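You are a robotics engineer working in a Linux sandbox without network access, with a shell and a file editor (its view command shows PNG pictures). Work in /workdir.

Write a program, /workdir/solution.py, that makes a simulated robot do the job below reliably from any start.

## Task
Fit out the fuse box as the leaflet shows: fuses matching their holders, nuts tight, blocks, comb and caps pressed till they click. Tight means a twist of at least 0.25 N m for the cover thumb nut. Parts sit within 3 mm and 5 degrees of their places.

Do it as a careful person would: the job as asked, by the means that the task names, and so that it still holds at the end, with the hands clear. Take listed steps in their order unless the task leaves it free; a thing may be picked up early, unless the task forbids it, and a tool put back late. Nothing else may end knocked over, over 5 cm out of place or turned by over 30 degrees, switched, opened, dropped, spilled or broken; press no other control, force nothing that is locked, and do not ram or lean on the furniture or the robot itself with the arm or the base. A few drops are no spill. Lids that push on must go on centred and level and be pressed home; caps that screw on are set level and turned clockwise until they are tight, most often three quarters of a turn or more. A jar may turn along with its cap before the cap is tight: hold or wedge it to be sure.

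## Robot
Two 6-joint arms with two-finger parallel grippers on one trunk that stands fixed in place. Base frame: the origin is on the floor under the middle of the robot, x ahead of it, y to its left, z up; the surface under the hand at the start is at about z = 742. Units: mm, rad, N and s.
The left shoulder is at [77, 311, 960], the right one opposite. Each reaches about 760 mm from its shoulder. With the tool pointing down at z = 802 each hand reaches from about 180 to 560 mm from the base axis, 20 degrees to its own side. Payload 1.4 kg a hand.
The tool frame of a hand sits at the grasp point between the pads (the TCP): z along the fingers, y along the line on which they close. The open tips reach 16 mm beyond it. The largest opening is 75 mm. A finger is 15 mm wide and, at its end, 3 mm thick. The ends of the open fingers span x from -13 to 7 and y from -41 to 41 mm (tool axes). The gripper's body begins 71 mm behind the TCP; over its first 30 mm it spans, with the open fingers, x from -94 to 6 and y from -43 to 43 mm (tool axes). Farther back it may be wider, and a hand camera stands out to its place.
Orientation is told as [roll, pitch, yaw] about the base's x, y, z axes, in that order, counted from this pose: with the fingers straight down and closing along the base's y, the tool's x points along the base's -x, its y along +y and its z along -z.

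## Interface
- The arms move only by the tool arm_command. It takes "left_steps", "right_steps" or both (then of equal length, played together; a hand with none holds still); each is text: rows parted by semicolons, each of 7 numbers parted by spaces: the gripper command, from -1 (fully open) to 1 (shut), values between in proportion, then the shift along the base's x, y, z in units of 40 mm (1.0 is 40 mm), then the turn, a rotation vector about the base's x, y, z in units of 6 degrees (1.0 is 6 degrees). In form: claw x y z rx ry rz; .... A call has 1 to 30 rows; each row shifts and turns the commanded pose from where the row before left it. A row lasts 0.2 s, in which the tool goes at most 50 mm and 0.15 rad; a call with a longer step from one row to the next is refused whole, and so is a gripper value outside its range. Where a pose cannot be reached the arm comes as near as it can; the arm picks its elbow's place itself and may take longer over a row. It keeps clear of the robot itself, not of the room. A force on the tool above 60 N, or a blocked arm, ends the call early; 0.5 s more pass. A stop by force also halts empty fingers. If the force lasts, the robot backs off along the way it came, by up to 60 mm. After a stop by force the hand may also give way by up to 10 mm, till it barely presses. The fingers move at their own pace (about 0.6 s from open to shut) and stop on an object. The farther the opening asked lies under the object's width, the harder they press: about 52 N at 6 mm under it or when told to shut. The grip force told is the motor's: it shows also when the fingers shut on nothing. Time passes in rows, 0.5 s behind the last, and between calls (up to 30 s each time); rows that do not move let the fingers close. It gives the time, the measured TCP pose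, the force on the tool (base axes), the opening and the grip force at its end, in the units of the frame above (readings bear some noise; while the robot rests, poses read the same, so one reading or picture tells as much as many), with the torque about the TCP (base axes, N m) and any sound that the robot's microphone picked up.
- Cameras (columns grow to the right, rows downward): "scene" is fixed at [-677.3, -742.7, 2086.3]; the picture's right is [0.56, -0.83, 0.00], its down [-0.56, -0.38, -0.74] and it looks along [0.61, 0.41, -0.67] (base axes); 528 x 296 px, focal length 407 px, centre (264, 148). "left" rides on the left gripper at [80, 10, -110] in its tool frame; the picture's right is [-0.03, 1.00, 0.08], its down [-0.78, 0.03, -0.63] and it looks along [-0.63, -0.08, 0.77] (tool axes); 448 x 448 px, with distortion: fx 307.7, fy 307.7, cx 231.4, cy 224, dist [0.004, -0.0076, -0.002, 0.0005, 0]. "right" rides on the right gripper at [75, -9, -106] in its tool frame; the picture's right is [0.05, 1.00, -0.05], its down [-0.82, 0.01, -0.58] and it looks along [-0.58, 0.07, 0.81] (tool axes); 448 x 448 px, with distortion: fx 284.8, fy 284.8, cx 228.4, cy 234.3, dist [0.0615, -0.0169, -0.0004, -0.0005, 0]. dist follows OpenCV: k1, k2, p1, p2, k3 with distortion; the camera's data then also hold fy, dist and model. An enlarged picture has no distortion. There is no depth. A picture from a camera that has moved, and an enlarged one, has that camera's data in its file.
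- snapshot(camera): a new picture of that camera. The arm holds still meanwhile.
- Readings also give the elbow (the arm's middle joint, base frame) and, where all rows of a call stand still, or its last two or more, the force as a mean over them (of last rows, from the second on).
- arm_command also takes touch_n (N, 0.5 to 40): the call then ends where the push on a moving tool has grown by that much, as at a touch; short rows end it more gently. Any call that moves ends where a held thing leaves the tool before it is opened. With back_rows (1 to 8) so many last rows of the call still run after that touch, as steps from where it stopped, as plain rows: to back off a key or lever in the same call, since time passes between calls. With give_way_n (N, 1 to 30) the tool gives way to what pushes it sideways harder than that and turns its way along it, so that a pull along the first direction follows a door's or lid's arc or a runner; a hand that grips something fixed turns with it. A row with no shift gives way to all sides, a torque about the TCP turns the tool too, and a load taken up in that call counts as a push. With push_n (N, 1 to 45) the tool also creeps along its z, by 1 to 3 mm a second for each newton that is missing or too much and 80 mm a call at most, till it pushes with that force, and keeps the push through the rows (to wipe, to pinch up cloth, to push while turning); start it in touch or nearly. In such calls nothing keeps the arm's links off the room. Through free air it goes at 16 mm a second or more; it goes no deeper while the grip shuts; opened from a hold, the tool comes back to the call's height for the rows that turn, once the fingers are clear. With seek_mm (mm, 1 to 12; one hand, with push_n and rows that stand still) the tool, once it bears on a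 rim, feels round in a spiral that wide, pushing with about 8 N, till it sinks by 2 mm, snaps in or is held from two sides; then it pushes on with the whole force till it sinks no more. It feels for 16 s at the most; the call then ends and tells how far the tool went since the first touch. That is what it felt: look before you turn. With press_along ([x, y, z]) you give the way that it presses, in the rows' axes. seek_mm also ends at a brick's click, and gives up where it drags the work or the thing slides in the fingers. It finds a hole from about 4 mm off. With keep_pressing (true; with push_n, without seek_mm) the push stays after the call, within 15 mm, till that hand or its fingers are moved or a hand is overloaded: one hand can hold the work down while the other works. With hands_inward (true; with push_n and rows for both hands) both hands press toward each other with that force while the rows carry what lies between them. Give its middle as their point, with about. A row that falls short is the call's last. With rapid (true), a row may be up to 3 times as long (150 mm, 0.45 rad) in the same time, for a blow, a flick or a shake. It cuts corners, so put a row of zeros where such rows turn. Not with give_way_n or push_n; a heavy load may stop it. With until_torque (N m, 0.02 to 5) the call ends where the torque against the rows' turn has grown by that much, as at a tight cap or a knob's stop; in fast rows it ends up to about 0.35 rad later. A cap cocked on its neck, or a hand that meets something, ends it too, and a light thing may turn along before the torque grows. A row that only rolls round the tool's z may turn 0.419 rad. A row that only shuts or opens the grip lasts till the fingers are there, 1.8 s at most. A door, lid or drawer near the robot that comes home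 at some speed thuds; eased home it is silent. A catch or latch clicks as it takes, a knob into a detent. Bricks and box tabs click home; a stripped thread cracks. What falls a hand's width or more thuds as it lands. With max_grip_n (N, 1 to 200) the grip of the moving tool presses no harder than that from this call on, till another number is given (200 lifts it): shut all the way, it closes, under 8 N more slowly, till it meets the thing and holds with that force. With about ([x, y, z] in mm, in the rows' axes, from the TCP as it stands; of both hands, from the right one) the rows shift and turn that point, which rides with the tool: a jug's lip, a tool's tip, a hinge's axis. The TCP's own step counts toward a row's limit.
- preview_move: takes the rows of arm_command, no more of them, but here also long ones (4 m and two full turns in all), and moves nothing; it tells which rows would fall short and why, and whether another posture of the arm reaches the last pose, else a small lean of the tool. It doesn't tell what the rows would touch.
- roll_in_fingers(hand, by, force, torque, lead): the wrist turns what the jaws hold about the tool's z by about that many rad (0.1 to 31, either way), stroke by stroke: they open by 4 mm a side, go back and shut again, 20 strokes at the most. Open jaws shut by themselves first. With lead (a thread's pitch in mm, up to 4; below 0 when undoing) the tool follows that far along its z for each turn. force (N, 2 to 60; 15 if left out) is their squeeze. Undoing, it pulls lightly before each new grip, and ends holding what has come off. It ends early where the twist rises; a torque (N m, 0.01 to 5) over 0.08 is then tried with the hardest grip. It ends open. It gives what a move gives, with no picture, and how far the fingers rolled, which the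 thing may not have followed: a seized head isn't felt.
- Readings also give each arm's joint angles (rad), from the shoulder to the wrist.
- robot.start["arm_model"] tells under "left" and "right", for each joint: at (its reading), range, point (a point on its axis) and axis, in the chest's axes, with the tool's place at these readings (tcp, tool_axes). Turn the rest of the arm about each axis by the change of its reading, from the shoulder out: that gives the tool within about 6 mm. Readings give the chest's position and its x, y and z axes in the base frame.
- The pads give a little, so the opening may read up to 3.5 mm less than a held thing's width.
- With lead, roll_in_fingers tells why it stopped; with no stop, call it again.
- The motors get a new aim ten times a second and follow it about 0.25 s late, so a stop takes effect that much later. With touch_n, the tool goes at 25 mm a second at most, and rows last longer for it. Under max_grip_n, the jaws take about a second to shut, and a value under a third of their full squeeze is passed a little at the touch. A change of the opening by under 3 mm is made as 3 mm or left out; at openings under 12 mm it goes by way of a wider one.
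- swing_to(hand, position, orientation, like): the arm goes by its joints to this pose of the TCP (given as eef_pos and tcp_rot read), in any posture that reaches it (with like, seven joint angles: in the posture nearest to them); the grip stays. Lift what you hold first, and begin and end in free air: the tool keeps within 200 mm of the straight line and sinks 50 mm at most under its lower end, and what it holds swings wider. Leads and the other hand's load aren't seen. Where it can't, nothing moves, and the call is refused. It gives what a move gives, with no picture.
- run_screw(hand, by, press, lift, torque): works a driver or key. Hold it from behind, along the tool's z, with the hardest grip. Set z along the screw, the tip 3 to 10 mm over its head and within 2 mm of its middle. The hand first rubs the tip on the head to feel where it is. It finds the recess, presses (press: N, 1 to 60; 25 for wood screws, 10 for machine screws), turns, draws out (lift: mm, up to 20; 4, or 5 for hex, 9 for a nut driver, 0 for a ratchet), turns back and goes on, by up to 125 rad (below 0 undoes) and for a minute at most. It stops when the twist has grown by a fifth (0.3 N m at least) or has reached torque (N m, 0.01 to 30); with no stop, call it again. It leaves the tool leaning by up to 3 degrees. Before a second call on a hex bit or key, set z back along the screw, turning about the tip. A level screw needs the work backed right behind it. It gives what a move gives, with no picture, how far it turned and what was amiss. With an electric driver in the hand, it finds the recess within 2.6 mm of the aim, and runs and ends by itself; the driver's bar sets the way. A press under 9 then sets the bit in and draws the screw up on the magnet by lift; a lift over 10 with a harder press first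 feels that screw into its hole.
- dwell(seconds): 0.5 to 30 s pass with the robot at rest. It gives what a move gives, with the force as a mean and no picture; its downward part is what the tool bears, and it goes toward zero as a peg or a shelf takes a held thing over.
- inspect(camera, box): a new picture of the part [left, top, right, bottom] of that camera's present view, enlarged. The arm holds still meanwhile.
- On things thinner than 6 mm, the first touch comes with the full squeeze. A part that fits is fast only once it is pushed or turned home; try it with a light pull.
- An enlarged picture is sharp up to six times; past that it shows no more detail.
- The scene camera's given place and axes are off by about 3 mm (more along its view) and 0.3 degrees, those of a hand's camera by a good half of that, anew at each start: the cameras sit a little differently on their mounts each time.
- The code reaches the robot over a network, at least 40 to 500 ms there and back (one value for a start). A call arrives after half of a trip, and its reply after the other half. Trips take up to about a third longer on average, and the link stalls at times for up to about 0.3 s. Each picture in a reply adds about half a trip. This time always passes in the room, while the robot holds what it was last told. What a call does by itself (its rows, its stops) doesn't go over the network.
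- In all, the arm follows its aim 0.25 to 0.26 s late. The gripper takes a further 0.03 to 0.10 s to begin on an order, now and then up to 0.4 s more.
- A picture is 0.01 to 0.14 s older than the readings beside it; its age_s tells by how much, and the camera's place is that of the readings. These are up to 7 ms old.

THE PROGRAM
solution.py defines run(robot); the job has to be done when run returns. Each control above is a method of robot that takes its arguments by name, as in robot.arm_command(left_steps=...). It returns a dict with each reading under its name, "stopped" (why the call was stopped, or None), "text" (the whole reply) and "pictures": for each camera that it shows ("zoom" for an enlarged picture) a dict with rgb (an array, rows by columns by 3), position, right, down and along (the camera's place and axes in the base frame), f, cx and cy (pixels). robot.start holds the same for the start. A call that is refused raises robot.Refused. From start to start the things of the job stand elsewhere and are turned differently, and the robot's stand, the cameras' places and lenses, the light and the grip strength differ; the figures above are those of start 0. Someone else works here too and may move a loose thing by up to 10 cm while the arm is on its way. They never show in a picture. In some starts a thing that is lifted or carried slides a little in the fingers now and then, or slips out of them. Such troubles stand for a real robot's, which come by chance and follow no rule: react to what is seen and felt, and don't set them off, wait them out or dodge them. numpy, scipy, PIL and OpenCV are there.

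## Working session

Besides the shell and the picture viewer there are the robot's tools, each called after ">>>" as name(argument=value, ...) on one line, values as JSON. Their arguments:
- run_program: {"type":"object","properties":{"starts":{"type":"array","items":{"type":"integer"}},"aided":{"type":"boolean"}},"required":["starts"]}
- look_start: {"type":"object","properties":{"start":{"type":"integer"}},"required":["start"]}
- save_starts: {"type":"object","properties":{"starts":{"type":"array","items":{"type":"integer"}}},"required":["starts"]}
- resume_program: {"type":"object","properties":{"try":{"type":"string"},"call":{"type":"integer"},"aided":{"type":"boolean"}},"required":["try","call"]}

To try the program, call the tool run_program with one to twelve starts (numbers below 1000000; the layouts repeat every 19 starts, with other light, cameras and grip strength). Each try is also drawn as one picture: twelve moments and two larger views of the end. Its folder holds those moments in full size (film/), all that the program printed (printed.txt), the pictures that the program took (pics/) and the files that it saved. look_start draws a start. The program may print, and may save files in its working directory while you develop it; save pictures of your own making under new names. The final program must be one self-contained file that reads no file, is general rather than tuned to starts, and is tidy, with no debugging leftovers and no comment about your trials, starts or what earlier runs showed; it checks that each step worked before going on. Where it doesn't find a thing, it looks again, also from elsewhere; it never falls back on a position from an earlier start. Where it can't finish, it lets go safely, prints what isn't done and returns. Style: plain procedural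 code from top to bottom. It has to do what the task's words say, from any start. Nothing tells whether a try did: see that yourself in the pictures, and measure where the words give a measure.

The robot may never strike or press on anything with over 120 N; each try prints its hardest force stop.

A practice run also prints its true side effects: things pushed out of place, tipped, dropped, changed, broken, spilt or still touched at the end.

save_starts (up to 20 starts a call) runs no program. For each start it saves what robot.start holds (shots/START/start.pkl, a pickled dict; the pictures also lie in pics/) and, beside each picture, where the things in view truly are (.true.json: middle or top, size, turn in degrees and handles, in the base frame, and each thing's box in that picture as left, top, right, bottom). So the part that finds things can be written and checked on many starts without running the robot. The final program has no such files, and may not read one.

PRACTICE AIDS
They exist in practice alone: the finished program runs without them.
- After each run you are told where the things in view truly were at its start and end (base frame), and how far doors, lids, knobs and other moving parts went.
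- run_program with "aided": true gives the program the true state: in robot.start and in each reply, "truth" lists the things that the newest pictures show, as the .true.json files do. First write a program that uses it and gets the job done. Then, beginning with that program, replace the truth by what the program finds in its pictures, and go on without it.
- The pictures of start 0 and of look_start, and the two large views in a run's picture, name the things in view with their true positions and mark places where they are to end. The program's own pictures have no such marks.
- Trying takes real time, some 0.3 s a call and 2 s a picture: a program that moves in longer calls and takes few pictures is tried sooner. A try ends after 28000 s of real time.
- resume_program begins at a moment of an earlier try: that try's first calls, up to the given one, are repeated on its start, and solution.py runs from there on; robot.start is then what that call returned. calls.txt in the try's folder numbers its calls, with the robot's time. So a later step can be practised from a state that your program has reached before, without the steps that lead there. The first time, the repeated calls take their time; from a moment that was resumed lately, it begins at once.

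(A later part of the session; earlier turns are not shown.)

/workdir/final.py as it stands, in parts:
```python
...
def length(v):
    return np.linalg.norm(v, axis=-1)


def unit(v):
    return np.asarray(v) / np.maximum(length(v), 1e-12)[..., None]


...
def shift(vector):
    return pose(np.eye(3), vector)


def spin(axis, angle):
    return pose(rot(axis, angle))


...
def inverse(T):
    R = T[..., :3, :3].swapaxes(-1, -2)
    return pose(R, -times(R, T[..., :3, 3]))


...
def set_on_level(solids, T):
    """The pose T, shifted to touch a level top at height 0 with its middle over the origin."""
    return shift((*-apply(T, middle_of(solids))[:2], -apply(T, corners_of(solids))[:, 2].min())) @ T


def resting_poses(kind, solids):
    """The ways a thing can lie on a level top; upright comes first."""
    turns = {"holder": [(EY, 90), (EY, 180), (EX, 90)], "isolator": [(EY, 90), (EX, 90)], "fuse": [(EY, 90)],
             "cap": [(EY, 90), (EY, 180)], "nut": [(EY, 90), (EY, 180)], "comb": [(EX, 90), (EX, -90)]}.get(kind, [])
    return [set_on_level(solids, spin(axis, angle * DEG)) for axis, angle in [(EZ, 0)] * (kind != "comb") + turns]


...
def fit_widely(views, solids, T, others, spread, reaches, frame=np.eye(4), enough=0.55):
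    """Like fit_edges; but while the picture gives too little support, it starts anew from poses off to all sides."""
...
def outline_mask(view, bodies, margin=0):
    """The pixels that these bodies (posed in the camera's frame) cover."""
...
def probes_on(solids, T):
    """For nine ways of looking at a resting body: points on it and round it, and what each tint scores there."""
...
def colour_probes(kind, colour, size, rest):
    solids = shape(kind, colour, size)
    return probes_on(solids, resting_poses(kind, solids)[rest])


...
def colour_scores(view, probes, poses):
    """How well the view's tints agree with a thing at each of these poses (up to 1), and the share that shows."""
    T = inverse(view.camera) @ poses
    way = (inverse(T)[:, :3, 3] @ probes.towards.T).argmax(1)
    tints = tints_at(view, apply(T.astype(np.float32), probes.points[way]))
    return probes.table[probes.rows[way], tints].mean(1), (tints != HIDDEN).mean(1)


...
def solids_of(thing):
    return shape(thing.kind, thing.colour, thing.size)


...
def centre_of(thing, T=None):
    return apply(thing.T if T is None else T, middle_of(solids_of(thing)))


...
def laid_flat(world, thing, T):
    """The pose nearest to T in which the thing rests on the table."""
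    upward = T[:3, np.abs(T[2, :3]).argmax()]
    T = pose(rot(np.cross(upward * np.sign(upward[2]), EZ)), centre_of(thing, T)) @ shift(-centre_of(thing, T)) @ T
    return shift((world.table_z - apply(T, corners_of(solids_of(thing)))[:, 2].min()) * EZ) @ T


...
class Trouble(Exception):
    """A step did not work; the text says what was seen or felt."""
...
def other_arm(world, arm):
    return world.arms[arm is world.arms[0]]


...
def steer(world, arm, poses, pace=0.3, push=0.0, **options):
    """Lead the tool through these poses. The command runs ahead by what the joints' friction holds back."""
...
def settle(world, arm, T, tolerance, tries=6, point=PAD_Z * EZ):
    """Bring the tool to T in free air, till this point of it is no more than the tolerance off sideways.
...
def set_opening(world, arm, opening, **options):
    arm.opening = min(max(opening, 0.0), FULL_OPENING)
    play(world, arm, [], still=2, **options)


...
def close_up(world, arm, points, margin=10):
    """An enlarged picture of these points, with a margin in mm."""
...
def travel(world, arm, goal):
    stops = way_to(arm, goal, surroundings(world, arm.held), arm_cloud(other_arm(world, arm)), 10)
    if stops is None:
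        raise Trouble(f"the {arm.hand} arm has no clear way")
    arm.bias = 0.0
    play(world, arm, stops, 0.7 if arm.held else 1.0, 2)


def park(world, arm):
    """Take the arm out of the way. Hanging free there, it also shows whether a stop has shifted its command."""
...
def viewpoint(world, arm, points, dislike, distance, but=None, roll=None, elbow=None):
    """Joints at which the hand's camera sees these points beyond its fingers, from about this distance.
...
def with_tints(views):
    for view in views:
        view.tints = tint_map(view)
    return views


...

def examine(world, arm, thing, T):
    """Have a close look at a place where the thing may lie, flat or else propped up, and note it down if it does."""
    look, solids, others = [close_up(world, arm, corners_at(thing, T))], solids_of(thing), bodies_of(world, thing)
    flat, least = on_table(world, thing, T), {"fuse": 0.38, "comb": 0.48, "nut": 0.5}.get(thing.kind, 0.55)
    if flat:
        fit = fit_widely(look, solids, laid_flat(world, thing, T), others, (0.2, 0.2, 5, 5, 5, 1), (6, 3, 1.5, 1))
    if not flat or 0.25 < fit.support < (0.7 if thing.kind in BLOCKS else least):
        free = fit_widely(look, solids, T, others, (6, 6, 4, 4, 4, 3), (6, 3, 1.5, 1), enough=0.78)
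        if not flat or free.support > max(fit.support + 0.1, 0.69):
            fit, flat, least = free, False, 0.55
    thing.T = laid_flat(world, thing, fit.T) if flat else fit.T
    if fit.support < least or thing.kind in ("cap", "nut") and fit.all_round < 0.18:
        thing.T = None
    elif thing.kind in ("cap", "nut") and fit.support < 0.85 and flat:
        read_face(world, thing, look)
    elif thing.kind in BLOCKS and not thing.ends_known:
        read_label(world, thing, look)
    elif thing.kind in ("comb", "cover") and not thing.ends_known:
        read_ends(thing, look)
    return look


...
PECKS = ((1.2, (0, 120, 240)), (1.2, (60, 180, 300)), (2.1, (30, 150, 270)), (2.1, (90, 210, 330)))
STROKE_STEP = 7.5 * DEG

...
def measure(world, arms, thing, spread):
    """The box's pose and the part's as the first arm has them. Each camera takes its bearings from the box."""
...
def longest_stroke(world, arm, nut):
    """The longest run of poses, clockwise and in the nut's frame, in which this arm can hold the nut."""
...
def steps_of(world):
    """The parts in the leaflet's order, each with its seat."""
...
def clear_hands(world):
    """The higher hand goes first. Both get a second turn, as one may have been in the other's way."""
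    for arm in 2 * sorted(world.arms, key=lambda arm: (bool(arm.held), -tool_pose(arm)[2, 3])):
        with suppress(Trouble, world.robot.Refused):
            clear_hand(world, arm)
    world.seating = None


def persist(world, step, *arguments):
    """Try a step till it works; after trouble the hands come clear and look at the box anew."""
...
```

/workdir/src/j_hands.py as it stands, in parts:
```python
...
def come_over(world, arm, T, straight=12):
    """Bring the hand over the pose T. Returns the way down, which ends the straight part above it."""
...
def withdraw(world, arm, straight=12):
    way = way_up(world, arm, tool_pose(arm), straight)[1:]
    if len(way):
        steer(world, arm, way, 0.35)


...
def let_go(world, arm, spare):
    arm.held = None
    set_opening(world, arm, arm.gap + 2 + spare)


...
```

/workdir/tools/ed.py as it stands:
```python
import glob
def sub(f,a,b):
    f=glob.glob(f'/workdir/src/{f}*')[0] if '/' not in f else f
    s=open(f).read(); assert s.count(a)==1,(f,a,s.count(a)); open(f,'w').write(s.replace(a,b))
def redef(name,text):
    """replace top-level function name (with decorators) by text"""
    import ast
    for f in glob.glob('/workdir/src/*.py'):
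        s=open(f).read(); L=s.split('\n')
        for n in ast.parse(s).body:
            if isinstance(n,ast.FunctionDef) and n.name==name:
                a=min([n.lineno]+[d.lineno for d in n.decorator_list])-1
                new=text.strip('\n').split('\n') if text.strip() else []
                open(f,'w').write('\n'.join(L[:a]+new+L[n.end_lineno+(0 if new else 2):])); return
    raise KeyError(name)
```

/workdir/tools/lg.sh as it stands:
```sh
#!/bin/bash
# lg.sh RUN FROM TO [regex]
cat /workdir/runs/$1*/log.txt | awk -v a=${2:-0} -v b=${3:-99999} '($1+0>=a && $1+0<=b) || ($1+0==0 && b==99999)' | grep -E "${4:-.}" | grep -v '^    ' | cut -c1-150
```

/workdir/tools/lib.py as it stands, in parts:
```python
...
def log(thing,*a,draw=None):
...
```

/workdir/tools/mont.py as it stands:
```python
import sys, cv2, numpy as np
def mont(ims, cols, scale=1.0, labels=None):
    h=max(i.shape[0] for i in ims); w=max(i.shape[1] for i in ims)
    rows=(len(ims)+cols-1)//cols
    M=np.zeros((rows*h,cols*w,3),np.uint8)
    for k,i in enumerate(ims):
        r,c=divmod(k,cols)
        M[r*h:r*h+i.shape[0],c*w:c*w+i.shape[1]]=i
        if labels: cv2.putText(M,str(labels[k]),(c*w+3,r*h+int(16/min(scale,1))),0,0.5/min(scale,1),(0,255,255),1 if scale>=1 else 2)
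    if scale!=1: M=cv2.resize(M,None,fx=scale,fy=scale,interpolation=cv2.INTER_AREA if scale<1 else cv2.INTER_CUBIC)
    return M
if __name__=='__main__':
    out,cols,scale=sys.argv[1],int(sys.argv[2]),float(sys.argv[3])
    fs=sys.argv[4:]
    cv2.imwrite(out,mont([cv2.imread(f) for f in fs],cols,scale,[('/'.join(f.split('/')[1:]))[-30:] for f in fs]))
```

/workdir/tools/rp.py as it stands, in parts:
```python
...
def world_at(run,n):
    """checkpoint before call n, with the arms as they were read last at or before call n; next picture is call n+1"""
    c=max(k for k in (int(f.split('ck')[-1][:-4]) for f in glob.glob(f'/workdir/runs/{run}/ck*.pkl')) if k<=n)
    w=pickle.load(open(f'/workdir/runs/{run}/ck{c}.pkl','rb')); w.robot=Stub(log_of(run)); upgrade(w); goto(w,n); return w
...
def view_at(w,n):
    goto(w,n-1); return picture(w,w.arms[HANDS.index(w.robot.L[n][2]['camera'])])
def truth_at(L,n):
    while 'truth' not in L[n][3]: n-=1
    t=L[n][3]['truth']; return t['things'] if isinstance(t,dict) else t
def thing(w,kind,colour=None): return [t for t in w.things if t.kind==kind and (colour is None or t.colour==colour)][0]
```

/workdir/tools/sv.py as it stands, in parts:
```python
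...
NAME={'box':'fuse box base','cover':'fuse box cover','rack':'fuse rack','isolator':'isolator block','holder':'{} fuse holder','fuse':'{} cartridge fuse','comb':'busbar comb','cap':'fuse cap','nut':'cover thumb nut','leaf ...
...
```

View /tmp/a.png

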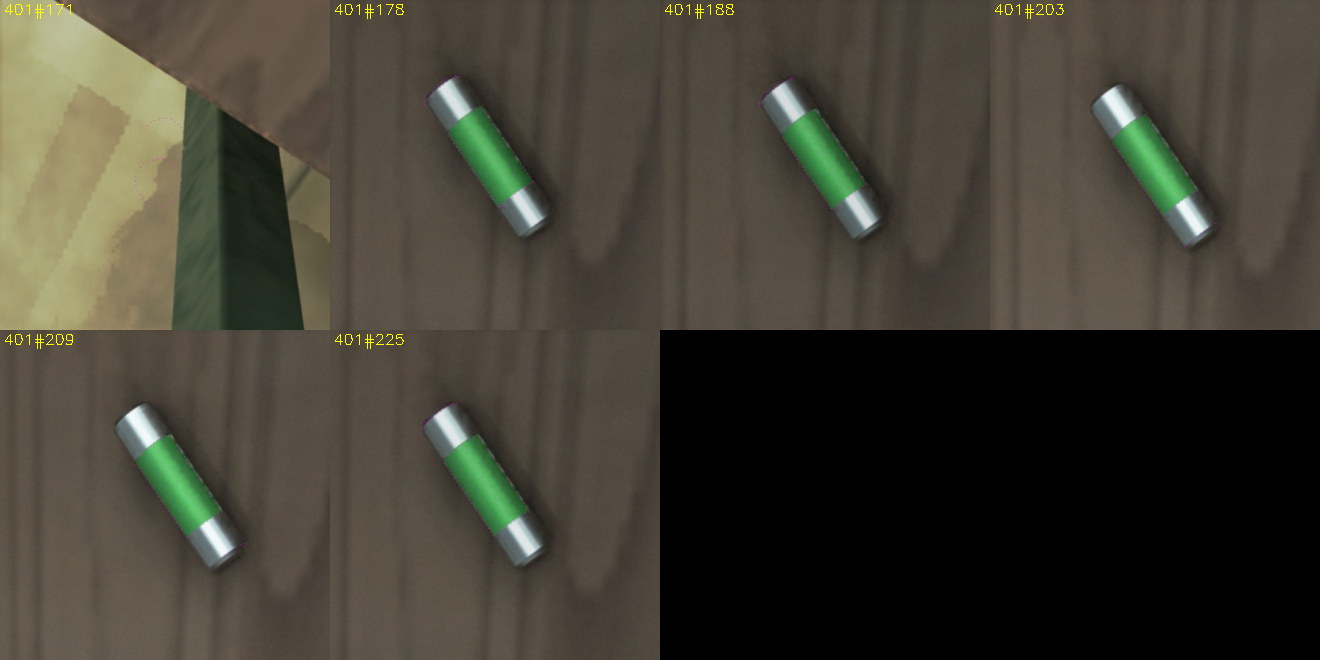

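```bash
cd /workdir; cat src/c_fit.py; sed -n 1,110p src/d_find.py
```

```text
# ---------------------------------------------------------------------------
# Fitting shapes to pictures
# ---------------------------------------------------------------------------
def project(view, points):
    """Pixels of points that are given in the camera's frame."""
    return points[..., :2] / np.maximum(points[..., 2:], 1.0) * view.f + view.centre


def rays_of(view, pixels):
    flat = (np.asarray(pixels, float) - view.centre) / view.f
    return np.concatenate([flat, np.ones_like(flat[..., :1])], -1)


def cast(rays, bodies):
    """For each ray of the camera: the depth, body, paint and normal of the first solid that it meets.

    A body is its solids and their pose in the camera's frame."""
    count = len(rays)
    depth, owner = np.full(count, np.inf), np.full(count, -1)
    paint, normal = np.tile(np.array(PAINT["table"], float), (count, 1)), np.zeros((count, 3))
    directions = unit(rays)
    for index, (solids, T) in enumerate(bodies):
        eye, local = inverse(T)[:3, 3], rays @ T[:3, :3]
        middles = apply(T, [s.middle for s in solids])
        least = (middles ** 2).sum(1) - np.array([s.radius for s in solids]) ** 2
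        near = middles @ directions.T > np.where(least > 0, np.sqrt(np.abs(least)), -np.inf)[:, None]
        for s, mask in zip(solids, near):
            picked = np.flatnonzero(mask)
            height = s.planes[:, :3] @ eye + s.planes[:, 3]
            front = height > 0
            if not len(picked) or not front.any():
                continue
            nearness = (s.planes[:, :3] / -np.where(height == 0, -1e-9, height)[:, None]) @ local[picked].T
            enter = nearness[front].min(0)
            hit = (enter > nearness[~front].max(0)) & (enter > 1 / depth[picked])
            picked = picked[hit]
            depth[picked], owner[picked], paint[picked] = 1 / enter[hit], index, PAINT[s.paint]
            normal[picked] = s.planes[front][nearness[front][:, hit].argmin(0), :3] @ T[:3, :3].T
    return depth, owner, paint, normal


def shaded(view, paint, normal):
    """Rough colours under light from above."""
    upward = np.where(normal.any(1), normal @ view.camera[2, :3], 1.0)
    return paint * (0.62 + 0.38 * np.clip(upward, -0.3, 1))[:, None]


def edge_samples(view, solids, T, others, spacing=5.0):
    """Points on those edges of a body that should show in the picture, with the change of colour across them."""
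    edges = np.concatenate([s.edges for s in solids])
    trust = np.concatenate([np.full(len(s.edges), s.trust) for s in solids])
    to_eye = unit(inverse(T)[:3, 3] - edges[:, 0])
    facing = np.einsum("ijk,ik->ij", edges[:, 2:], to_eye) > 0
    sharp = (edges[:, 2] * edges[:, 3]).sum(1) < 0.5
    ends = apply(T, edges[:, :2])
    shows = (trust > 0) & facing.any(1) & (sharp | ~facing.all(1)) & (ends[..., 2] > 15).all(1)
    pixels = project(view, ends)
    lengths = np.linalg.norm(pixels[:, 1] - pixels[:, 0], axis=1)
    counts = np.where(shows, np.minimum(lengths / spacing + 0.7, 400), 0).astype(int)
    line = np.repeat(np.arange(len(edges)), counts)
    share = (np.arange(len(line)) - np.repeat(np.cumsum(counts) - counts, counts) + 0.5) / counts[line]
    points = edges[line, 0] + share[:, None] * (edges[line, 1] - edges[line, 0])
    seen = apply(T, points)
    at = project(view, seen)
    inside = ((at > 3) & (at < np.array(view.image.shape[1::-1]) - 4)).all(1)
    line, share, points, seen, at = line[inside], share[inside], points[inside], seen[inside], at[inside]
    across = unit(pixels[line, 1] - pixels[line, 0])[:, ::-1] * (1, -1)
    sides = np.concatenate([at + k * across for k in (-1.2, 1.2, -5, 5)])
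    depth, owner, paint, normal = cast(rays_of(view, sides), [(solids, T)] + others)
    colour = shaded(view, paint, normal).reshape(4, -1, 3)
    depth, owner, normal = depth.reshape(4, -1), owner.reshape(4, -1), normal.reshape(4, -1, 3)
    before = (seen[:, 2] - depth) / (1 + 4 * seen[:, 2] / view.f)
    hidden = (before[:2] > 1).any(0) | ((before > 3) & (owner > 0)).any(0)
    change, one_paint = colour[1] - colour[0], np.equal(*paint.reshape(4, -1, 3)[:2]).all(1)
    crease = ((normal[0] * normal[1]).sum(1) < 0.5) & (np.abs(before[:2]) < 1).any(0)
    keep = ~hidden & (owner[:2] == 0).any(0) & (crease | (np.abs(change).max(1) > 25))
    return Record(points=points[keep], at=at[keep], across=across[keep], change=change[keep],
                  line=line[keep], share=share[keep], trust=trust[line[keep]], one_paint=one_paint[keep])


def edge_strength(gradient, change):
    """How well colour gradients agree with the expected changes; weak expectations take either sign."""
    size = np.linalg.norm(gradient, axis=-1)
    along = np.maximum((gradient * unit(change)).sum(-1), 0)
    return np.where(np.abs(change).max(-1) > 45, along * along / np.maximum(size, 1e-6), 0.7 * size)


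def edge_matches(view, samples, reach):
    """Search across each edge sample, up to reach pixels, for the edge in the picture."""
    steps = np.arange(-reach - 2, reach + 3, dtype=float)
    grid = (samples.at[:, None] + steps[:, None] * samples.across[:, None]).astype(np.float32)
    profile = cv2.remap(view.image, grid[..., 0], grid[..., 1], cv2.INTER_LINEAR, borderMode=cv2.BORDER_REPLICATE)
    pooled, count = profile.astype(np.float32), np.ones(len(profile))
    for k in (1, 2):
        same = samples.line[k:] == samples.line[:-k]
        pooled[k:] += profile[:-k] * same[:, None, None]
        pooled[:-k] += profile[k:] * same[:, None, None]
        count[k:] += same
        count[:-k] += same
    pooled /= count[:, None, None]
    strength = edge_strength(pooled[:, 2:] - pooled[:, :-2], samples.change[:, None])
    peak = (strength[:, 1:-1] >= strength[:, :-2]) & (strength[:, 1:-1] > strength[:, 2:])
    contrast = strength[:, 1:-1] / (pooled[:, 2:-2].mean(2) + 25)
    best = (peak * np.sqrt(contrast) * np.exp(-0.7 * (steps[2:-2] / reach) ** 2)).argmax(1)
    rows = np.arange(len(best))
    a, b, c = (strength[rows, best + k] for k in range(3))
    offset = steps[best + 2] + np.clip(0.5 * (a - c) / np.minimum(a - 2 * b + c, -1e-6), -0.5, 0.5)
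    samples.quality = peak[rows, best] * np.clip((contrast[rows, best] - 0.05) / 0.2, 0, 1)
    samples.found = (samples.at * samples.across).sum(1) + offset
    return samples


def edge_equations(view, samples, T):
    """Pixel errors of matched edges, and their slopes for a turn and a shift of the body in its own frame."""
    seen = apply(T, samples.points)
    errors = (project(view, seen) * samples.across).sum(1) - samples.found
    outward = -(seen[:, :2] * samples.across).sum(1, keepdims=True) / seen[:, 2:]
    slope = (np.concatenate([samples.across, outward], 1) * view.f / seen[:, 2:]) @ T[:3, :3]
    return errors, np.concatenate([np.cross(samples.points, slope), slope], 1)


def all_round(samples):
    """The share of the edges that agree with the picture, on the worse four of a body's eight sides."""
    sides = (np.arctan2(*(samples.at - (samples.at.min(0) + samples.at.max(0)) / 2).T) // (45 * DEG)).astype(int) % 8
    return np.sort(np.bincount(sides, samples.agreeing, 8) / (np.bincount(sides, samples.trust, 8) + 1))[:4].mean()


def fit_edges(views, solids, T, others, spread, reaches, frame=np.eye(4)):
    """Lay a body's edges onto those in the views, searching within these reaches (mm) in turn.

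    Spread is how far the pose T may be off: in degrees about the frame's axes, and in mm along them."""
    axes = np.kron(np.diag([1 / DEG, 1]), frame[:3, :3].T @ T[:3, :3])
    start, prior = T, axes.T @ np.diag(np.array(spread, float) ** -2) @ axes
    for reach in reaches:
        matches = []
        for view in views:
            to_camera = inverse(view.camera)
            hiding = [(s, to_camera @ P) for s, P in others] + view.riders
            samples = edge_samples(view, solids, to_camera @ T, hiding)
            if len(samples.at) > 5:
                samples.scale = view.f / apply(to_camera @ T, samples.points)[:, 2].mean()
                samples.reach = int(np.clip(reach * samples.scale, 2, 30))
                matches.append((view, edge_matches(view, samples, samples.reach)))
        if not matches:
            return Record(T=start, information=prior, support=0.0, seen=0.0, all_round=0.0)
        for narrowing in (1, 2, 4, 4):
            information, gradient = prior.copy(), prior @ difference(start, T)
            for view, samples in matches:
                errors, slopes = edge_equations(view, samples, inverse(view.camera) @ T)
                weights = samples.quality * samples.trust
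                samples.agreeing = weights * np.exp(-0.5 * (errors / (0.8 + 0.25 * samples.scale)) ** 2)
                doubt = (0.5 + (0.15 * samples.scale) ** 2) * (1 + 0.6 * samples.scale)
                doubt = doubt * np.where(samples.one_paint, 2 * reach, 1)
                weights = weights / doubt / (1 + (errors * narrowing / samples.reach) ** 2)
                information += slopes.T @ (slopes * weights[:, None])
                gradient += slopes.T @ (weights * errors)
            T = nudged(T, -np.linalg.solve(information, gradient))
    agreeing, trust, seen = np.sum([(s.agreeing.sum(), s.trust.sum(), 5 * len(s.at) / s.scale) for _, s in matches], 0)
    return Record(T=T, information=information, support=agreeing / trust, seen=seen, all_round=all_round(matches[0][1]))


def fit_widely(views, solids, T, others, spread, reaches, frame=np.eye(4), enough=0.55):
    """Like fit_edges; but while the picture gives too little support, it starts anew from poses off to all sides."""
    best = fit_edges(views, solids, T, others, spread, reaches, frame)
    steps = np.diag(3 * np.multiply(spread, np.repeat([DEG, 1], 3))) @ np.kron(np.eye(2), frame[:3, :3].T @ T[:3, :3])
    for step, sign in itertools.product(steps[np.greater(spread, 0.5)], (1, -1)):
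        if best.support < enough:
            fit = fit_edges(views, solids, nudged(T, sign * step), others, spread, reaches, frame)
            best = fit if fit.support > best.support + 0.08 else best
    return best


# ---------------------------------------------------------------------------
# Finding things by their colours
# ---------------------------------------------------------------------------
TINTS = ("table", "white", "grey", "black", "blue", "red", "green", "yellow", "orange", "wood", "hidden")
HIDDEN = TINTS.index("hidden")
SHOWS_AS = {
    "white": {"white": 1, "grey": 0.5}, "grey": {"grey": 1, "black": 0.7, "table": 0.4, "blue": 0},
    "black": {"black": 1, "grey": 0.5, "table": -0.3}, "steel": {"white": 1, "grey": 1, "black": 0.5, "table": 0},
    "blue": {"blue": 1}, "red": {"red": 1, "orange": 0.7}, "green": {"green": 1}, "yellow": {"yellow": 1, "wood": 0},
    "orange": {"orange": 1, "red": 0.7}, "board": {"wood": 1, "orange": 0.5, "yellow": 0.5, "table": 0},
    "gloss": {"black": 1, "grey": 1, "white": 0.3, "table": -0.2},
    "pine": {"wood": 1, "yellow": 0.3, "white": 0.2}, "paper": {**dict.fromkeys(TINTS, 0), "white": 1, "table": -1},
}


def outline_mask(view, bodies, margin=0):
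    """The pixels that these bodies (posed in the camera's frame) cover."""
    mask = np.zeros(view.image.shape[:2], np.uint8)
    for solids, T in bodies:
        for s in solids:
            corners = apply(T, s.corners)
            if corners[:, 2].max() > 1:
                cv2.fillConvexPoly(mask, cv2.convexHull(project(view, corners).clip(-3e4, 3e4).astype(np.int32)), 1)
    return cv2.dilate(mask, np.ones((2 * margin + 1,) * 2, np.uint8)) > 0


def tint_map(view):
    """The tint of each pixel, with a hidden border."""
    hue, saturation, value = cv2.split(cv2.cvtColor(view.image * view.arm.gains, cv2.COLOR_RGB2HSV))
    hidden = outline_mask(view, view.riders)
    table = np.percentile(np.append(value[~hidden & ((saturation > 0.12) | (value < 130))], 100), 30)
    small = cv2.resize(np.where(hidden, table, np.minimum(value, 1.5 * table)).astype(np.uint8), None, fx=0.25, fy=0.25)
    around = cv2.resize(cv2.medianBlur(small, 2 * int(view.f / 50) + 1), value.shape[::-1])
    hue = (hue + 30) % 360 - 30
    vivid = saturation * value / (value + 12)
    tests = {
        "hidden": hidden,
        "blue": (hue > 205) & (hue < 255) & (vivid > 0.36), "green": (hue > 85) & (hue < 170) & (vivid > 0.25),
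        "red": (hue < 12) & (vivid > 0.47), "orange": (hue < 28) & (vivid > 0.62),
        "yellow": (hue > 36) & (hue < 70) & (vivid > 0.52),
        "wood": (hue > 8) & (hue < 65) & (vivid > 0.13) & (value > 1.5 * table),
        "black": value < 0.68 * around, "white": (vivid < 0.22) & (value > 1.55 * table),
        "grey": (vivid < 0.4 * min(np.median(vivid[~hidden]), 0.25)) | ((hue > 170) & (hue < 280)),
    }
    tints = np.select(list(tests.values()), [TINTS.index(name) for name in tests]).astype(np.uint8)
    tints[[0, -1]] = tints[:, [0, -1]] = HIDDEN
    return tints


def probes_on(solids, T):
    """For nine ways of looking at a resting body: points on it and round it, and what each tint scores there."""
    names = [name for name in SHOWS_AS if any(s.paint == name for s in solids)]
    own = [max(SHOWS_AS[name], key=SHOWS_AS[name].get) for name in names if name != "black" or len(names) == 1]
    rules = [(SHOWS_AS[name], -1) for name in names] + [({tint: -1 for tint in own}, 1)]
    table = np.array([[rule.get(tint, other) for tint in TINTS[:HIDDEN]] + [0] for rule, other in rules], np.float32)
    cameras = np.array([rot(EZ, k * math.pi / 4) @ rot(EX, math.pi + 0.6 * (k > 0)) for k in range(9)])
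    random, points, rows = np.random.default_rng(0), [], []
    for R in cameras:
        camera = pose(R, -450 * R[:, 2])
        seen = apply(inverse(camera) @ T, corners_of(solids))
        flat = seen[:, :2] / seen[:, 2:]
        step = math.sqrt(np.ptp(flat, axis=0).prod()) / 36
        grid = np.meshgrid(*(np.arange(a - 8 * step, b + 8 * step, step) for a, b in zip(flat.min(0), flat.max(0))), [1.0])
        rays = np.concatenate(grid, -1)
        depth, _, paint, _ = cast(rays.reshape(-1, 3), [(solids, inverse(camera) @ T)])
        depth = depth.reshape(rays.shape[:2])
        away, nearest = ndimage.distance_transform_edt(np.isinf(depth), return_indices=True)
        groups = [(paint == PAINT[name]).all(1) for name in names] + [((away > 3) & (away < 8)).ravel()]
        chance = sum(group / math.sqrt(group.sum() + 5) for group in groups)
        picked = random.choice(len(chance), 130, replace=False, p=chance / chance.sum())
        points.append(apply(inverse(T) @ camera, (rays * depth[tuple(nearest)][..., None]).reshape(-1, 3)[picked]))
        rows.append(np.argmax(groups, 0)[picked])
    return Record(T=T, points=np.array(points, np.float32), rows=np.array(rows), table=table,
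                  towards=-cameras[:, :, 2] @ T[:3, :3])


@functools.lru_cache(None)
def colour_probes(kind, colour, size, rest):
    solids = shape(kind, colour, size)
    return probes_on(solids, resting_poses(kind, solids)[rest])


def tints_at(view, points):
    """The tints at points that are given in the camera's frame."""
    at = (project(view, points) + 0.5).clip(0, len(view.tints) - 1).astype(int)
    return view.tints[at[..., 1], at[..., 0]]


def clearness(view, points):
    """How much a view's word counts for at these points: more when it is near, enlarged and steep."""
    towards = view.camera[:3, 3] - points
    return view.f * towards[..., 2] / length(towards) ** 2


def colour_scores(view, probes, poses):
    """How well the view's tints agree with a thing at each of these poses (up to 1), and the share that shows."""
    T = inverse(view.camera) @ poses
    way = (inverse(T)[:, :3, 3] @ probes.towards.T).argmax(1)
    tints = tints_at(view, apply(T.astype(np.float32), probes.points[way]))
    return probes.table[probes.rows[way], tints].mean(1), (tints != HIDDEN).mean(1)


def tint_plan(views, tints, height, step):
    """A plan of the table at this height: the share of views that see these tints in each cell; and the cells' places."""
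    grid = np.array([[step, 0, 170], [0, step, -780], [0, 0, height], [0, 0, 1]])
    ballots = np.stack([np.isin(TINTS, tints), np.array(TINTS) != "hidden"], 1).astype(np.uint8)
    votes = np.zeros((1560 // step, 780 // step, 2))
    for view in views:
```

```bash
cd /workdir; cat tools/rp.py; cat tools/exstat.py; cat tools/t_meas.py | head -50; tools/lg.sh 051_start401 1180 1262 'TROUBLE|fuse' | cut -c1-160 | tail -14
```

```text
from sv import *
import lib,glob
class Stub:
    class Refused(Exception): pass
    def __init__(s,L): s.L=L; s.n=0
    def inspect(s,**kw):
        s.n+=1; assert s.L[s.n][1]=='inspect',(s.n,s.L[s.n][1])
        return {'pictures':{'zoom':decode(dict(s.L[s.n][3]['pictures']['zoom']))}}
_L={}
def log_of(run):
    if run not in _L: _L[run]={e[0]:e for e in load('/workdir/runs/'+run,False)}
    return _L[run]
def world_at(run,n):
    """checkpoint before call n, with the arms as they were read last at or before call n; next picture is call n+1"""
    c=max(k for k in (int(f.split('ck')[-1][:-4]) for f in glob.glob(f'/workdir/runs/{run}/ck*.pkl')) if k<=n)
    w=pickle.load(open(f'/workdir/runs/{run}/ck{c}.pkl','rb')); w.robot=Stub(log_of(run)); upgrade(w); goto(w,n); return w
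def goto(w,n):
    L=w.robot.L; w.robot.n=n
    while 'left_eef_pos' not in L[n][3]: n-=1
    o=LOG[0]; LOG[0]=open(os.devnull,'w'); take_in(w,L[n][3]); LOG[0]=o
def view_at(w,n):
    goto(w,n-1); return picture(w,w.arms[HANDS.index(w.robot.L[n][2]['camera'])])
def truth_at(L,n):
    while 'truth' not in L[n][3]: n-=1
    t=L[n][3]['truth']; return t['things'] if isinstance(t,dict) else t
def thing(w,kind,colour=None): return [t for t in w.things if t.kind==kind and (colour is None or t.colour==colour)][0]
import sys; sys.path[:0]=['/workdir/tools']
from rp import *
import re,collections
rows=[]
K={'isol':('isolator',None),'hold':'holder','fuse':'fuse'}
C={'b':'blue','r':'red','g':'green','y':'yellow'}
for d in sorted(sum((glob.glob(f'/workdir/runs/{r}_*') for r in sys.argv[1:]),[])):
    if not os.path.exists(d+'/log.pkl'): continue
    run=d.split('/')[-1]; L={e[0]:e for e in load(d,False)}
    if 'truth' not in L[0][3]: continue
    for line in open(d+'/log.txt'):
        m=re.match(r'(\d+) (\w+) examine (\S+) \[(.*?)\] \[(.*?)\] #(\d+)',line)
        if not m: continue
        n=int(m[1]); nm=m[2]
        kind,col=('holder',C[nm[0]]) if nm.endswith('hold') else ('fuse',C[nm[0]]) if nm.endswith('fuse') else ({'isol':'isolator','cove':'cover'}.get(nm,nm),None)
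        c=np.array(m[4].split(),float)+np.array(m[5].split(),float)
        tr=[a for a in truth_at(L,n) if a['name']==NAME[kind].format(col)]
        best=min(tr,key=lambda a:length((c-a['centre'])[:2]),default=None)
        ok=best is not None and length((c-best['centre'])[:2])<22
        rows.append((kind,ok,best['tilt'] if ok else -1,float(m[3]),run,n,int(m[6]),col,c))
pickle.dump(rows,open('/workdir/v/ex.pkl','wb'))
g=collections.defaultdict(list)
for r in rows: g[r[0],r[1],(r[2]+20)//45 if r[1] else -1].append(r[3])
for k in sorted(g): print(k,len(g[k]),np.percentile(g[k],[0,5,25,50,75,95,100]).round(2))
"""replay two-camera measures: t_meas.py TAG STRIDE"""
import sys; sys.path[:0]=['/workdir/tools']
from rp import *
import lib,re,multiprocessing
lib.log=lambda *a,**k:R.append(a)
R=[]
def one(d):
    run=d.split('/')[-1]; out=[]; lines=[l for l in open(d+'/log.txt') if re.match(r'\d+ \w+ off ',l)]
    for i,l in enumerate(lines):
        p=l.split(); n=int(p[0])
        if i%int(sys.argv[2]) and not (p[1]=='nut' and '273' in run): continue
        w=world_at(run,n-4); L=w.robot.L; t,seat=[(t,s) for t,s in steps_of(w) if t.seat is None][0]
        arms=[w.arms[HANDS.index(L[k][2]['camera'])] for k in (n-3,n-1)]
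        off=np.array(re.search(r'\[(.*?)\]',l)[1].split(),float)*(DEG,DEG,DEG,1,1,1)
        t.T=nudged(w.box.T@seat,off)
        try:
            box,_=measure(w,arms[:1],t,[.1]*6); goto(w,n-4)
            t.T=nudged(nudged(box@seat,off),np.random.default_rng(n).normal(0,1,6)*(DEG,DEG,DEG,.7,.7,.7)); R.clear()
            box,part=measure(w,arms,t,IN_HAND_SPREAD)
        except Trouble: continue
        out.append((run,n,t.kind,R[0][2],R[0][3],box[2,3]-w.table_z,part.support,difference(box@seat,part.T)[3:],off[3:]))
    return out
if __name__=='__main__':
    cv2.setNumThreads(1); r=sum(multiprocessing.Pool(2,maxtasksperchild=1).map(one,sorted(glob.glob('/workdir/runs/044_*')),1),[]); pickle.dump(r,open(f'/tmp/meas_{sys.argv[1]}.pkl','wb'))
    for k in STRAIGHT:
        a=np.array([x[3:7] for x in r if x[2]==k]); print(k[:4],len(a),'own',np.percentile(a[:,0],[0,10,50]).round(2),'obs',np.percentile(a[:,1],[0,10,50]).round(2),'dz',a[:,2].mean().round(2),a[:,2].std().round(2),'part',np.percentile(a[:,3],[0,10,50]).round(2))
    print([(x[1],*np.round(x[3:7],2).tolist(),x[7].round(1).tolist()) for x in r if x[2]=='nut' and '273' in x[0]])
1224 gfuse examine .21 [347 387 741] [1.6 -0.1 -0.3] .10 flat #128
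1226 gfuse examine .32 [348 388 741] [1.2 0.0 -0.8] .17 flat #129
1232 gfuse examine .20 [340 388 755] [-0.6 -5.1 -0.0] .06 flat #130
1234 gfuse examine .33 [347 385 740] [1.2 1.6 -0.6] .23 flat #131
1236 gfuse examine .16 [340 388 755] [-4.2 -2.8 -0.1] .03 flat #132
1238 gfuse examine .36 [347 387 741] [2.0 1.0 -0.4] .20 flat #133
1244 gfuse examine .30 [340 396 755] [-11.1 -2.4 -0.1] .06 flat #134
1246 gfuse examine .35 [347 386 741] [2.6 1.3 -0.7] .16 flat #135
1248 gfuse examine .36 [346 386 740] [3.0 1.3 -0.7] .19 flat #136
1250 gfuse examine .24 [340 396 755] [-10.5 -1.3 -0.1] .09 flat #137
1256 gfuse examine .24 [354 375 755] [-3.9 -0.5 -0.1] .04 flat #138
1258 gfuse examine .30 [346 386 741] [1.8 1.4 -0.6] .23 flat #139
1260 gfuse examine .30 [347 385 741] [1.7 2.1 -0.3] .21 flat #140
1262 gfuse examine .23 [354 375 755] [-4.5 -0.5 -0.1] .03 flat #141
```

```bash
cd /workdir; cat > tools/t_band.py <<'E'
import sys; sys.path[:0]=['/workdir/tools']
from rp import *
import re,multiprocessing,lib
C={'b':'blue','r':'red','g':'green','y':'yellow'}
def one(d):
    run=d.split('/')[-1]; out=[]
    if not os.path.exists(d+'/log.txt') or not glob.glob(d+'/ck*.pkl'): return out
    ms=[m for m in (re.match(r'(\d+) (\w)fuse examine (\S+) \[(.*?)\] \[(.*?)\] (\S+) flat #(\d+)',l) for l in open(d+'/log.txt')) if m and .17<float(m[3])<.6]
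    first=min(int(f.split('ck')[-1][:-4]) for f in glob.glob(d+'/ck*.pkl'))
    for m in ms[::1+len(ms)//14]:
        n=int(m[1]); w=world_at(run,max(n,first)); L=w.robot.L
        if 'truth' not in L[0][3]: break
        t=thing(w,'fuse',C[m[2]]); v=view_at(w,n); with_tints([v]); sol=solids_of(t)
        c=np.array(m[4].split(),float)+np.array(m[5].split(),float); lying=c[2]-w.table_z<10
        rest=resting_poses('fuse',sol)[int(lying)]
        Ts=shift((c[0],c[1],w.table_z))@spin(EZ,np.arange(0,180,10 if lying else 180)*DEG)@rest
        pr=colour_probes('fuse',t.colour,t.size,int(lying))
        T=Ts[colour_scores(v,pr,Ts)[0].argmax()]
        f=fit_widely([v],sol,T,[],(0.2,0.2,5,5,5,1),(6,3,1.5,1))
        band=outline_mask(v,[(sol[1:2],inverse(v.camera)@f.T)])
        col=np.isin(v.tints,[TINTS.index(k) for k,s in SHOWS_AS[t.colour].items() if s>.5])
        tr=[a for a in truth_at(L,n) if a['name']==NAME['fuse'].format(t.colour)]
        ok=tr and length((centre_of(t,f.T)-tr[0]['centre'])[:2])<25
        out.append(('none' if not ok else 'true' if (45<tr[0]['tilt']<135)==lying else 'rest',int(lying),round(f.support,2),round(float(colour_scores(v,pr,f.T[None])[0][0]),2),round((band&col).sum()/(band|col).sum(),2),run[-3:],n,m[2],m[3]))
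    return out
if __name__=='__main__':
    cv2.setNumThreads(1)
    r=sum(multiprocessing.Pool(2,maxtasksperchild=1).map(one,sorted(sum((glob.glob(f'/workdir/runs/{a}_*') for a in sys.argv[1:]),[])),1),[])
    pickle.dump(r,open('/tmp/band.pkl','wb'))
    for k in sorted({x[:2] for x in r}):
        print(k); print('  '.join(f'{x[2]:.2f}/{x[3]:.2f}/{x[4]:.2f}({x[5]}{x[7]})'.replace('0.','.') for x in sorted(r) if x[:2]==k))
E
time python3 tools/t_band.py 046 047 049 051
```

```text
('none', 0)
.19/-.12/.12(405y)  .22/-.10/.00(309b)
('rest', 0)
.20/.17/.00(391b)  .21/-.12/.20(398g)  .22/-.10/.22(398g)  .22/.38/.22(347b)  .23/-.57/.24(401g)  .23/-.10/.21(398g)  .23/.50/.00(401g)  .25/-.37/.23(398g)  .26/.49/.00(401g)  .27/.44/.32(347b)  .27/.47/.00(401g)  .28/-.19/.21(326y)  .28/.30/.15(347b)  .28/.55/.00(401g)  .28/.59/.00(401g)  .31/.22/.24(309b)  .34/.17/.39(397y)
('true', 0)
.53/.91/.53(327r)  .55/1.00/.53(398g)  .57/.94/.47(404r)  .61/.42/.80(423b)  .63/.92/.47(404r)
('true', 1)
.10/-.09/.10(309b)  .12/.65/.69(398g)  .14/.56/.65(398g)  .21/.90/.87(401g)  .21/.92/.89(401g)  .25/.94/.92(398g)  .26/.85/.85(398g)  .28/.91/.94(401g)  .30/.94/.92(401g)  .31/.95/.91(401g)  .32/.90/.90(401g)  .34/.72/.77(347b)  .37/.93/.91(401g)  .38/.90/.90(401g)  .44/.71/.63(309b)  .47/.98/.94(391b)  .48/.81/.93(347b)  .54/.95/.90(391b)
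real	0m3.906s
user	0m5.132s
sys	0m0.901s
```

```bash
cd /workdir; cat > /tmp/e.py <<'E'
import sys; sys.path.insert(0,'/workdir/tools')
from ed import *
sub('h_survey','''    thing.T = laid_flat(world, thing, fit.T) if flat else fit.T
    if fit.support < least or thing.kind in ("cap", "nut") and fit.all_round < 0.18:
''','''    thing.T = laid_flat(world, thing, fit.T) if flat else fit.T
    if thing.kind == "fuse" and colours_agree(look[0], solids, fit.T):
        return look
    if fit.support < least or thing.kind in ("cap", "nut") and fit.all_round < 0.18:
''')
sub('h_survey','''def examine(world, arm, thing, T):''','''def colours_agree(view, solids, T):
    return colour_scores(*with_tints([view]), probes_on(solids, set_on_level(solids, T)), T[None])[0][0] > 0.8


def examine(world, arm, thing, T):''')
redef('tighten','''
def turn_nut(world, arm, nut, path, snug):
    """Make one stroke. Returns the twists felt, and the poses passed. The hand bears down on the nut meanwhile,
    which keeps the box from turning along."""
    stride, push = (1, 18) if snug else (3, 18) if nut.turns > 4.5 else (11, 10)
    settle(world, arm, path[0], 1.5, 3)
    set_opening(world, arm, 0, max_grip_n=200 if snug else 25)
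    twists = []
    for steps in np.array_split(range(len(path)), math.ceil(len(path) / stride)):
        if arm.gap < 20 or nut.turns > 14:
            nut.turns = 0
            raise Trouble("the nut does not get tight")
        steer(world, arm, path[steps], 1, push, still=2)
        nut.turns += len(steps) * STROKE_STEP / (2 * math.pi)
        twists.append(arm.torque[2])
        if twists[-1] > (0.46 if snug else 0.17) or np.greater(twists, 0.22).sum() > 7:
            break
    log(nut, 'twists', nut.turns, 100 * np.array(twists))
    steer(world, arm, path[steps[-1:]])
    let_go(world, arm, 10)
    return twists, path[:steps[-1] + 1]


def tighten(world, nut, seat):
    """Run a nut down its stud with a grip that slips once it is down, then pull it tight with the hardest grip.
    Rubbing fingers feel a twist too, so the nut counts as tight only if it resists from the very start of a stroke."""
    nut.T = world.box.T @ seat
    arm, stroke = max(((arm, longest_stroke(world, arm, nut)) for arm in world.arms), key=lambda option: len(option[1]))
    if len(stroke) < 6:
        raise Trouble("no hand has room to turn the nut")
    log(nut, 'stroke', arm.hand, len(stroke) * STROKE_STEP / DEG, math.acos(min(1, -stroke[0, 2, 2])) / DEG)
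    arm.opening, snug = 40, False
    come_over(world, arm, nut.T @ stroke[0], 20)
    path = measure(world, [arm], nut, [1] * 6)[0] @ seat @ stroke
    settle(world, arm, shift(20 * EZ) @ path[0], 1.2)
    while True:
        twists, passed = turn_nut(world, arm, nut, shift(max(5.5 - THREAD_PITCH * nut.turns, 2) * EZ) @ path, snug)
        nut.fast = snug and max(twists[:4]) > 0.3
        if nut.fast:
            withdraw(world, arm)
            return arm
        snug = nut.turns > 9 or max(twists[-6:]) > 0.17
        steer(world, arm, passed[::-1], 1)
''')
sub('k_mount','STROKE_STEP = 7.5 * DEG','STROKE_STEP, THREAD_PITCH = 7.5 * DEG, 0.8')
E
python3 /tmp/e.py; cat > tools/x_nut.py <<'E'
import lib
new_tighten=lib.tighten
def probe(world,nut,seat):
    lib.tighten=new_tighten
    nut.T = world.box.T @ seat
    arm, stroke = max(((arm, longest_stroke(world, arm, nut)) for arm in world.arms), key=lambda option: len(option[1]))
    arm.opening=40
    come_over(world, arm, nut.T @ stroke[0], 20)
    path = measure(world, [arm], nut, [1] * 6)[0] @ seat @ stroke
    settle(world, arm, shift(20 * EZ) @ path[0], 1.2)
    obs=other_arm(world,arm); c=nut.T[:3,3]+6*EZ; pts=c+np.array(list(itertools.product((-14,14),(-14,14),(-5,8))))
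    for up in (0,2,5):
        p=shift(up*EZ)@path
        settle(world,arm,p[0],1.5,3); set_opening(world,arm,0,max_grip_n=200); tw=[]
        for k in range(len(p)):
            steer(world,arm,p[k:k+1],1,18,still=2); tw.append(arm.torque[2]); nut.turns+=7.5/360
            if tw[-1]>.4: break
        log(nut,'PROBE',up,100*np.array(tw))
        for j,d in enumerate(((-1,.15,.2),(-1,.8,.25))):
            try:
                travel(world,obs,viewpoint(world,obs,pts,lambda v:12*length(v-unit(d)),220,nut))
                v=close_up(world,obs,pts,12); cv2.imwrite(f'probe_{up}_{j}.png',v.image[...,::-1]); log(None,'eye',unit(v.camera[:3,3]-c))
            except Trouble as e: log(None,'no look',str(e))
        park(world,obs)
        steer(world,arm,p[k:k+1]); let_go(world,arm,10); steer(world,arm,p[k::-1],1)
    withdraw(world,arm)
    return new_tighten(world,nut,seat)
lib.tighten=probe
t,seat=[(t,s) for t,s in steps_of(w) if t.seat is None][0]
persist(w,fit_part,t,seat)
clear_hands(w)
E
echo "051_start407/ck1193.pkl x_nut.py" > ck.txt
```

```text
(no output)
```

>>> resume_program(try="051_start407", call=1193, aided=true)

```text
start 407: the program ran to its end; ended at 2216 s after 303 calls; force stops 0; side effects: none; picture: runs/052_start407/film.png
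truly, at the start (base frame, mm): blue cartridge fuse middle [485.0, 189.0, 759.0], turned -123.0 degrees; red cartridge fuse middle [754.0, 245.0, 759.0], turned 173.0 degrees; yellow cartridge fuse middle [459.0, 144.0, 759.0], turned 46.0 degrees; fuse box cover middle [579.0, -288.0, 763.0], turned 89.0 degrees; blue fuse holder middle [484.0, 270.0, 752.0], turned -86.0 degrees; fuse cap middle [369.0, -67.0, 751.0], turned -5.0 degrees; red fuse holder middle [333.0, 34.0, 752.0], turned -58.0 degrees; fuse cap middle [352.0, -408.0, 751.0], turned -93.0 degrees; green fuse holder middle [357.0, 128.0, 752.0], turned -24.0 degrees; fuse cap middle [411.0, -332.0, 751.0], turned 60.0 degrees; yellow fuse holder middle [364.0, 368.0, 752.0], turned -32.0 degrees; fuse cap middle [347.0, -318.0, 751.0], turned 55.0 degrees; isolator block middle [748.0, 167.0, 758.0], turned -89.0 degrees; busbar comb middle [278.0, 202.0, 746.0], turned -44.0 degrees; cover thumb nut middle [381.0, -237.0, 748.0], turned 12.0 degrees; cover thumb nut middle [439.0, -239.0, 748.0], turned -106.0 degrees
truly, at the end (base frame, mm): blue cartridge fuse middle [485.0, 189.0, 759.0], turned -123.0 degrees; yellow cartridge fuse middle [351.0, 282.0, 759.0], turned -150.0 degrees; fuse box cover middle [461.0, 20.0, 805.0], turned -106.0 degrees; blue fuse holder middle [464.0, 33.0, 790.0], turned -106.0 degrees; green fuse holder middle [453.0, -7.0, 790.0], turned -106.0 degrees; yellow fuse holder middle [447.0, -27.0, 790.0], turned -106.0 degrees; busbar comb middle [493.0, 6.0, 797.0], turned -107.0 degrees; cover thumb nut middle [438.0, -58.0, 820.0], turned 160.0 degrees
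1496 0
```

```bash
cd /workdir; echo - > ck.txt; grep -E 'PROBE|twists|eye|no look|SEATED' runs/052_start407/log.txt | sed 's/\.0 / /g' | cut -c1-200; python3 - <<'E'
import cv2,glob,numpy as np
f=sorted(glob.glob('/workdir/runs/052_start407/probe_*.png')); print(f)
im=[cv2.resize(cv2.imread(x),(420,420)) for x in f]
im=[(255*(i/255.)**.6).astype(np.uint8) for i in im]
cv2.imwrite('/tmp/a.png',np.vstack([np.hstack(im[0::2]),np.hstack(im[1::2])]))
E
```

```text
1234 nut SEATED? .62 [-0.5 0.3 -0.4] [0.4 0.3 6.2] 
1273 nut PROBE 0 [5 2 -4 3 1 5 3 0 6 4 4 5 8 2 4 8 2 9 8 3 10 6 6 7 4 6 9 5 6 3 8 7.0] 
1275  eye [-0.7 0.1 0.6] 
1277  eye [-0.7 0.7 0.2] 
1316 nut PROBE 2 [1 7 2 4 2 2 1 0 0 4 4 2 2 4 3 3 1 7 4 6 5 5 5 7 5 4 3 9 3 4 3 3.0] 
1318  eye [-0.8 0.1 0.6] 
1320  eye [-0.7 0.7 0.2] 
1359 nut PROBE 5 [1 4 2 2 1 1 2 4 5 3 2 11 9 6 4 7 7 3 5 4 2 4 4 1 6 3 6 3 8 5 7 5.0] 
1361  eye [-0.7 0.1 0.6] 
1363  eye [-0.7 0.7 0.2] 
1378 nut twists 2.7 [5 8 -1.0] 
1386 nut twists 3.3 [5 5 5.0] 
1394 nut twists 4 [2 4 2.0] 
1402 nut twists 4.7 [5 2 4.0] 
1420 nut twists 5.3 [3 0 -1 3 4 4 0 -3 6 6 2.0] 
1436 nut twists 6 [7 4 3 5 6 5 5 4 0 2 9.0] 
1452 nut twists 6.7 [1 3 -2 3 5 7 3 1 5 6 8.0] 
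1468 nut twists 7.3 [5 0 1 3 6 2 5 5 -3 5 1.0] 
1476 nut twists 7.5 [-3 15 25.0] 
1486 nut twists 7.6 [0 25 34 45 44 52] 
1491 nut SEATED? .53 [0.1 -0.4 0.7] [0.2 0.4 0.8] 
['/workdir/runs/052_start407/probe_0_0.png', '/workdir/runs/052_start407/probe_0_1.png', '/workdir/runs/052_start407/probe_2_0.png', '/workdir/runs/052_start407/probe_2_1.png', '/workdir/runs/052_start407/probe_5_0.png', '/workdir/runs/052_start407/probe_5_1.png']
```

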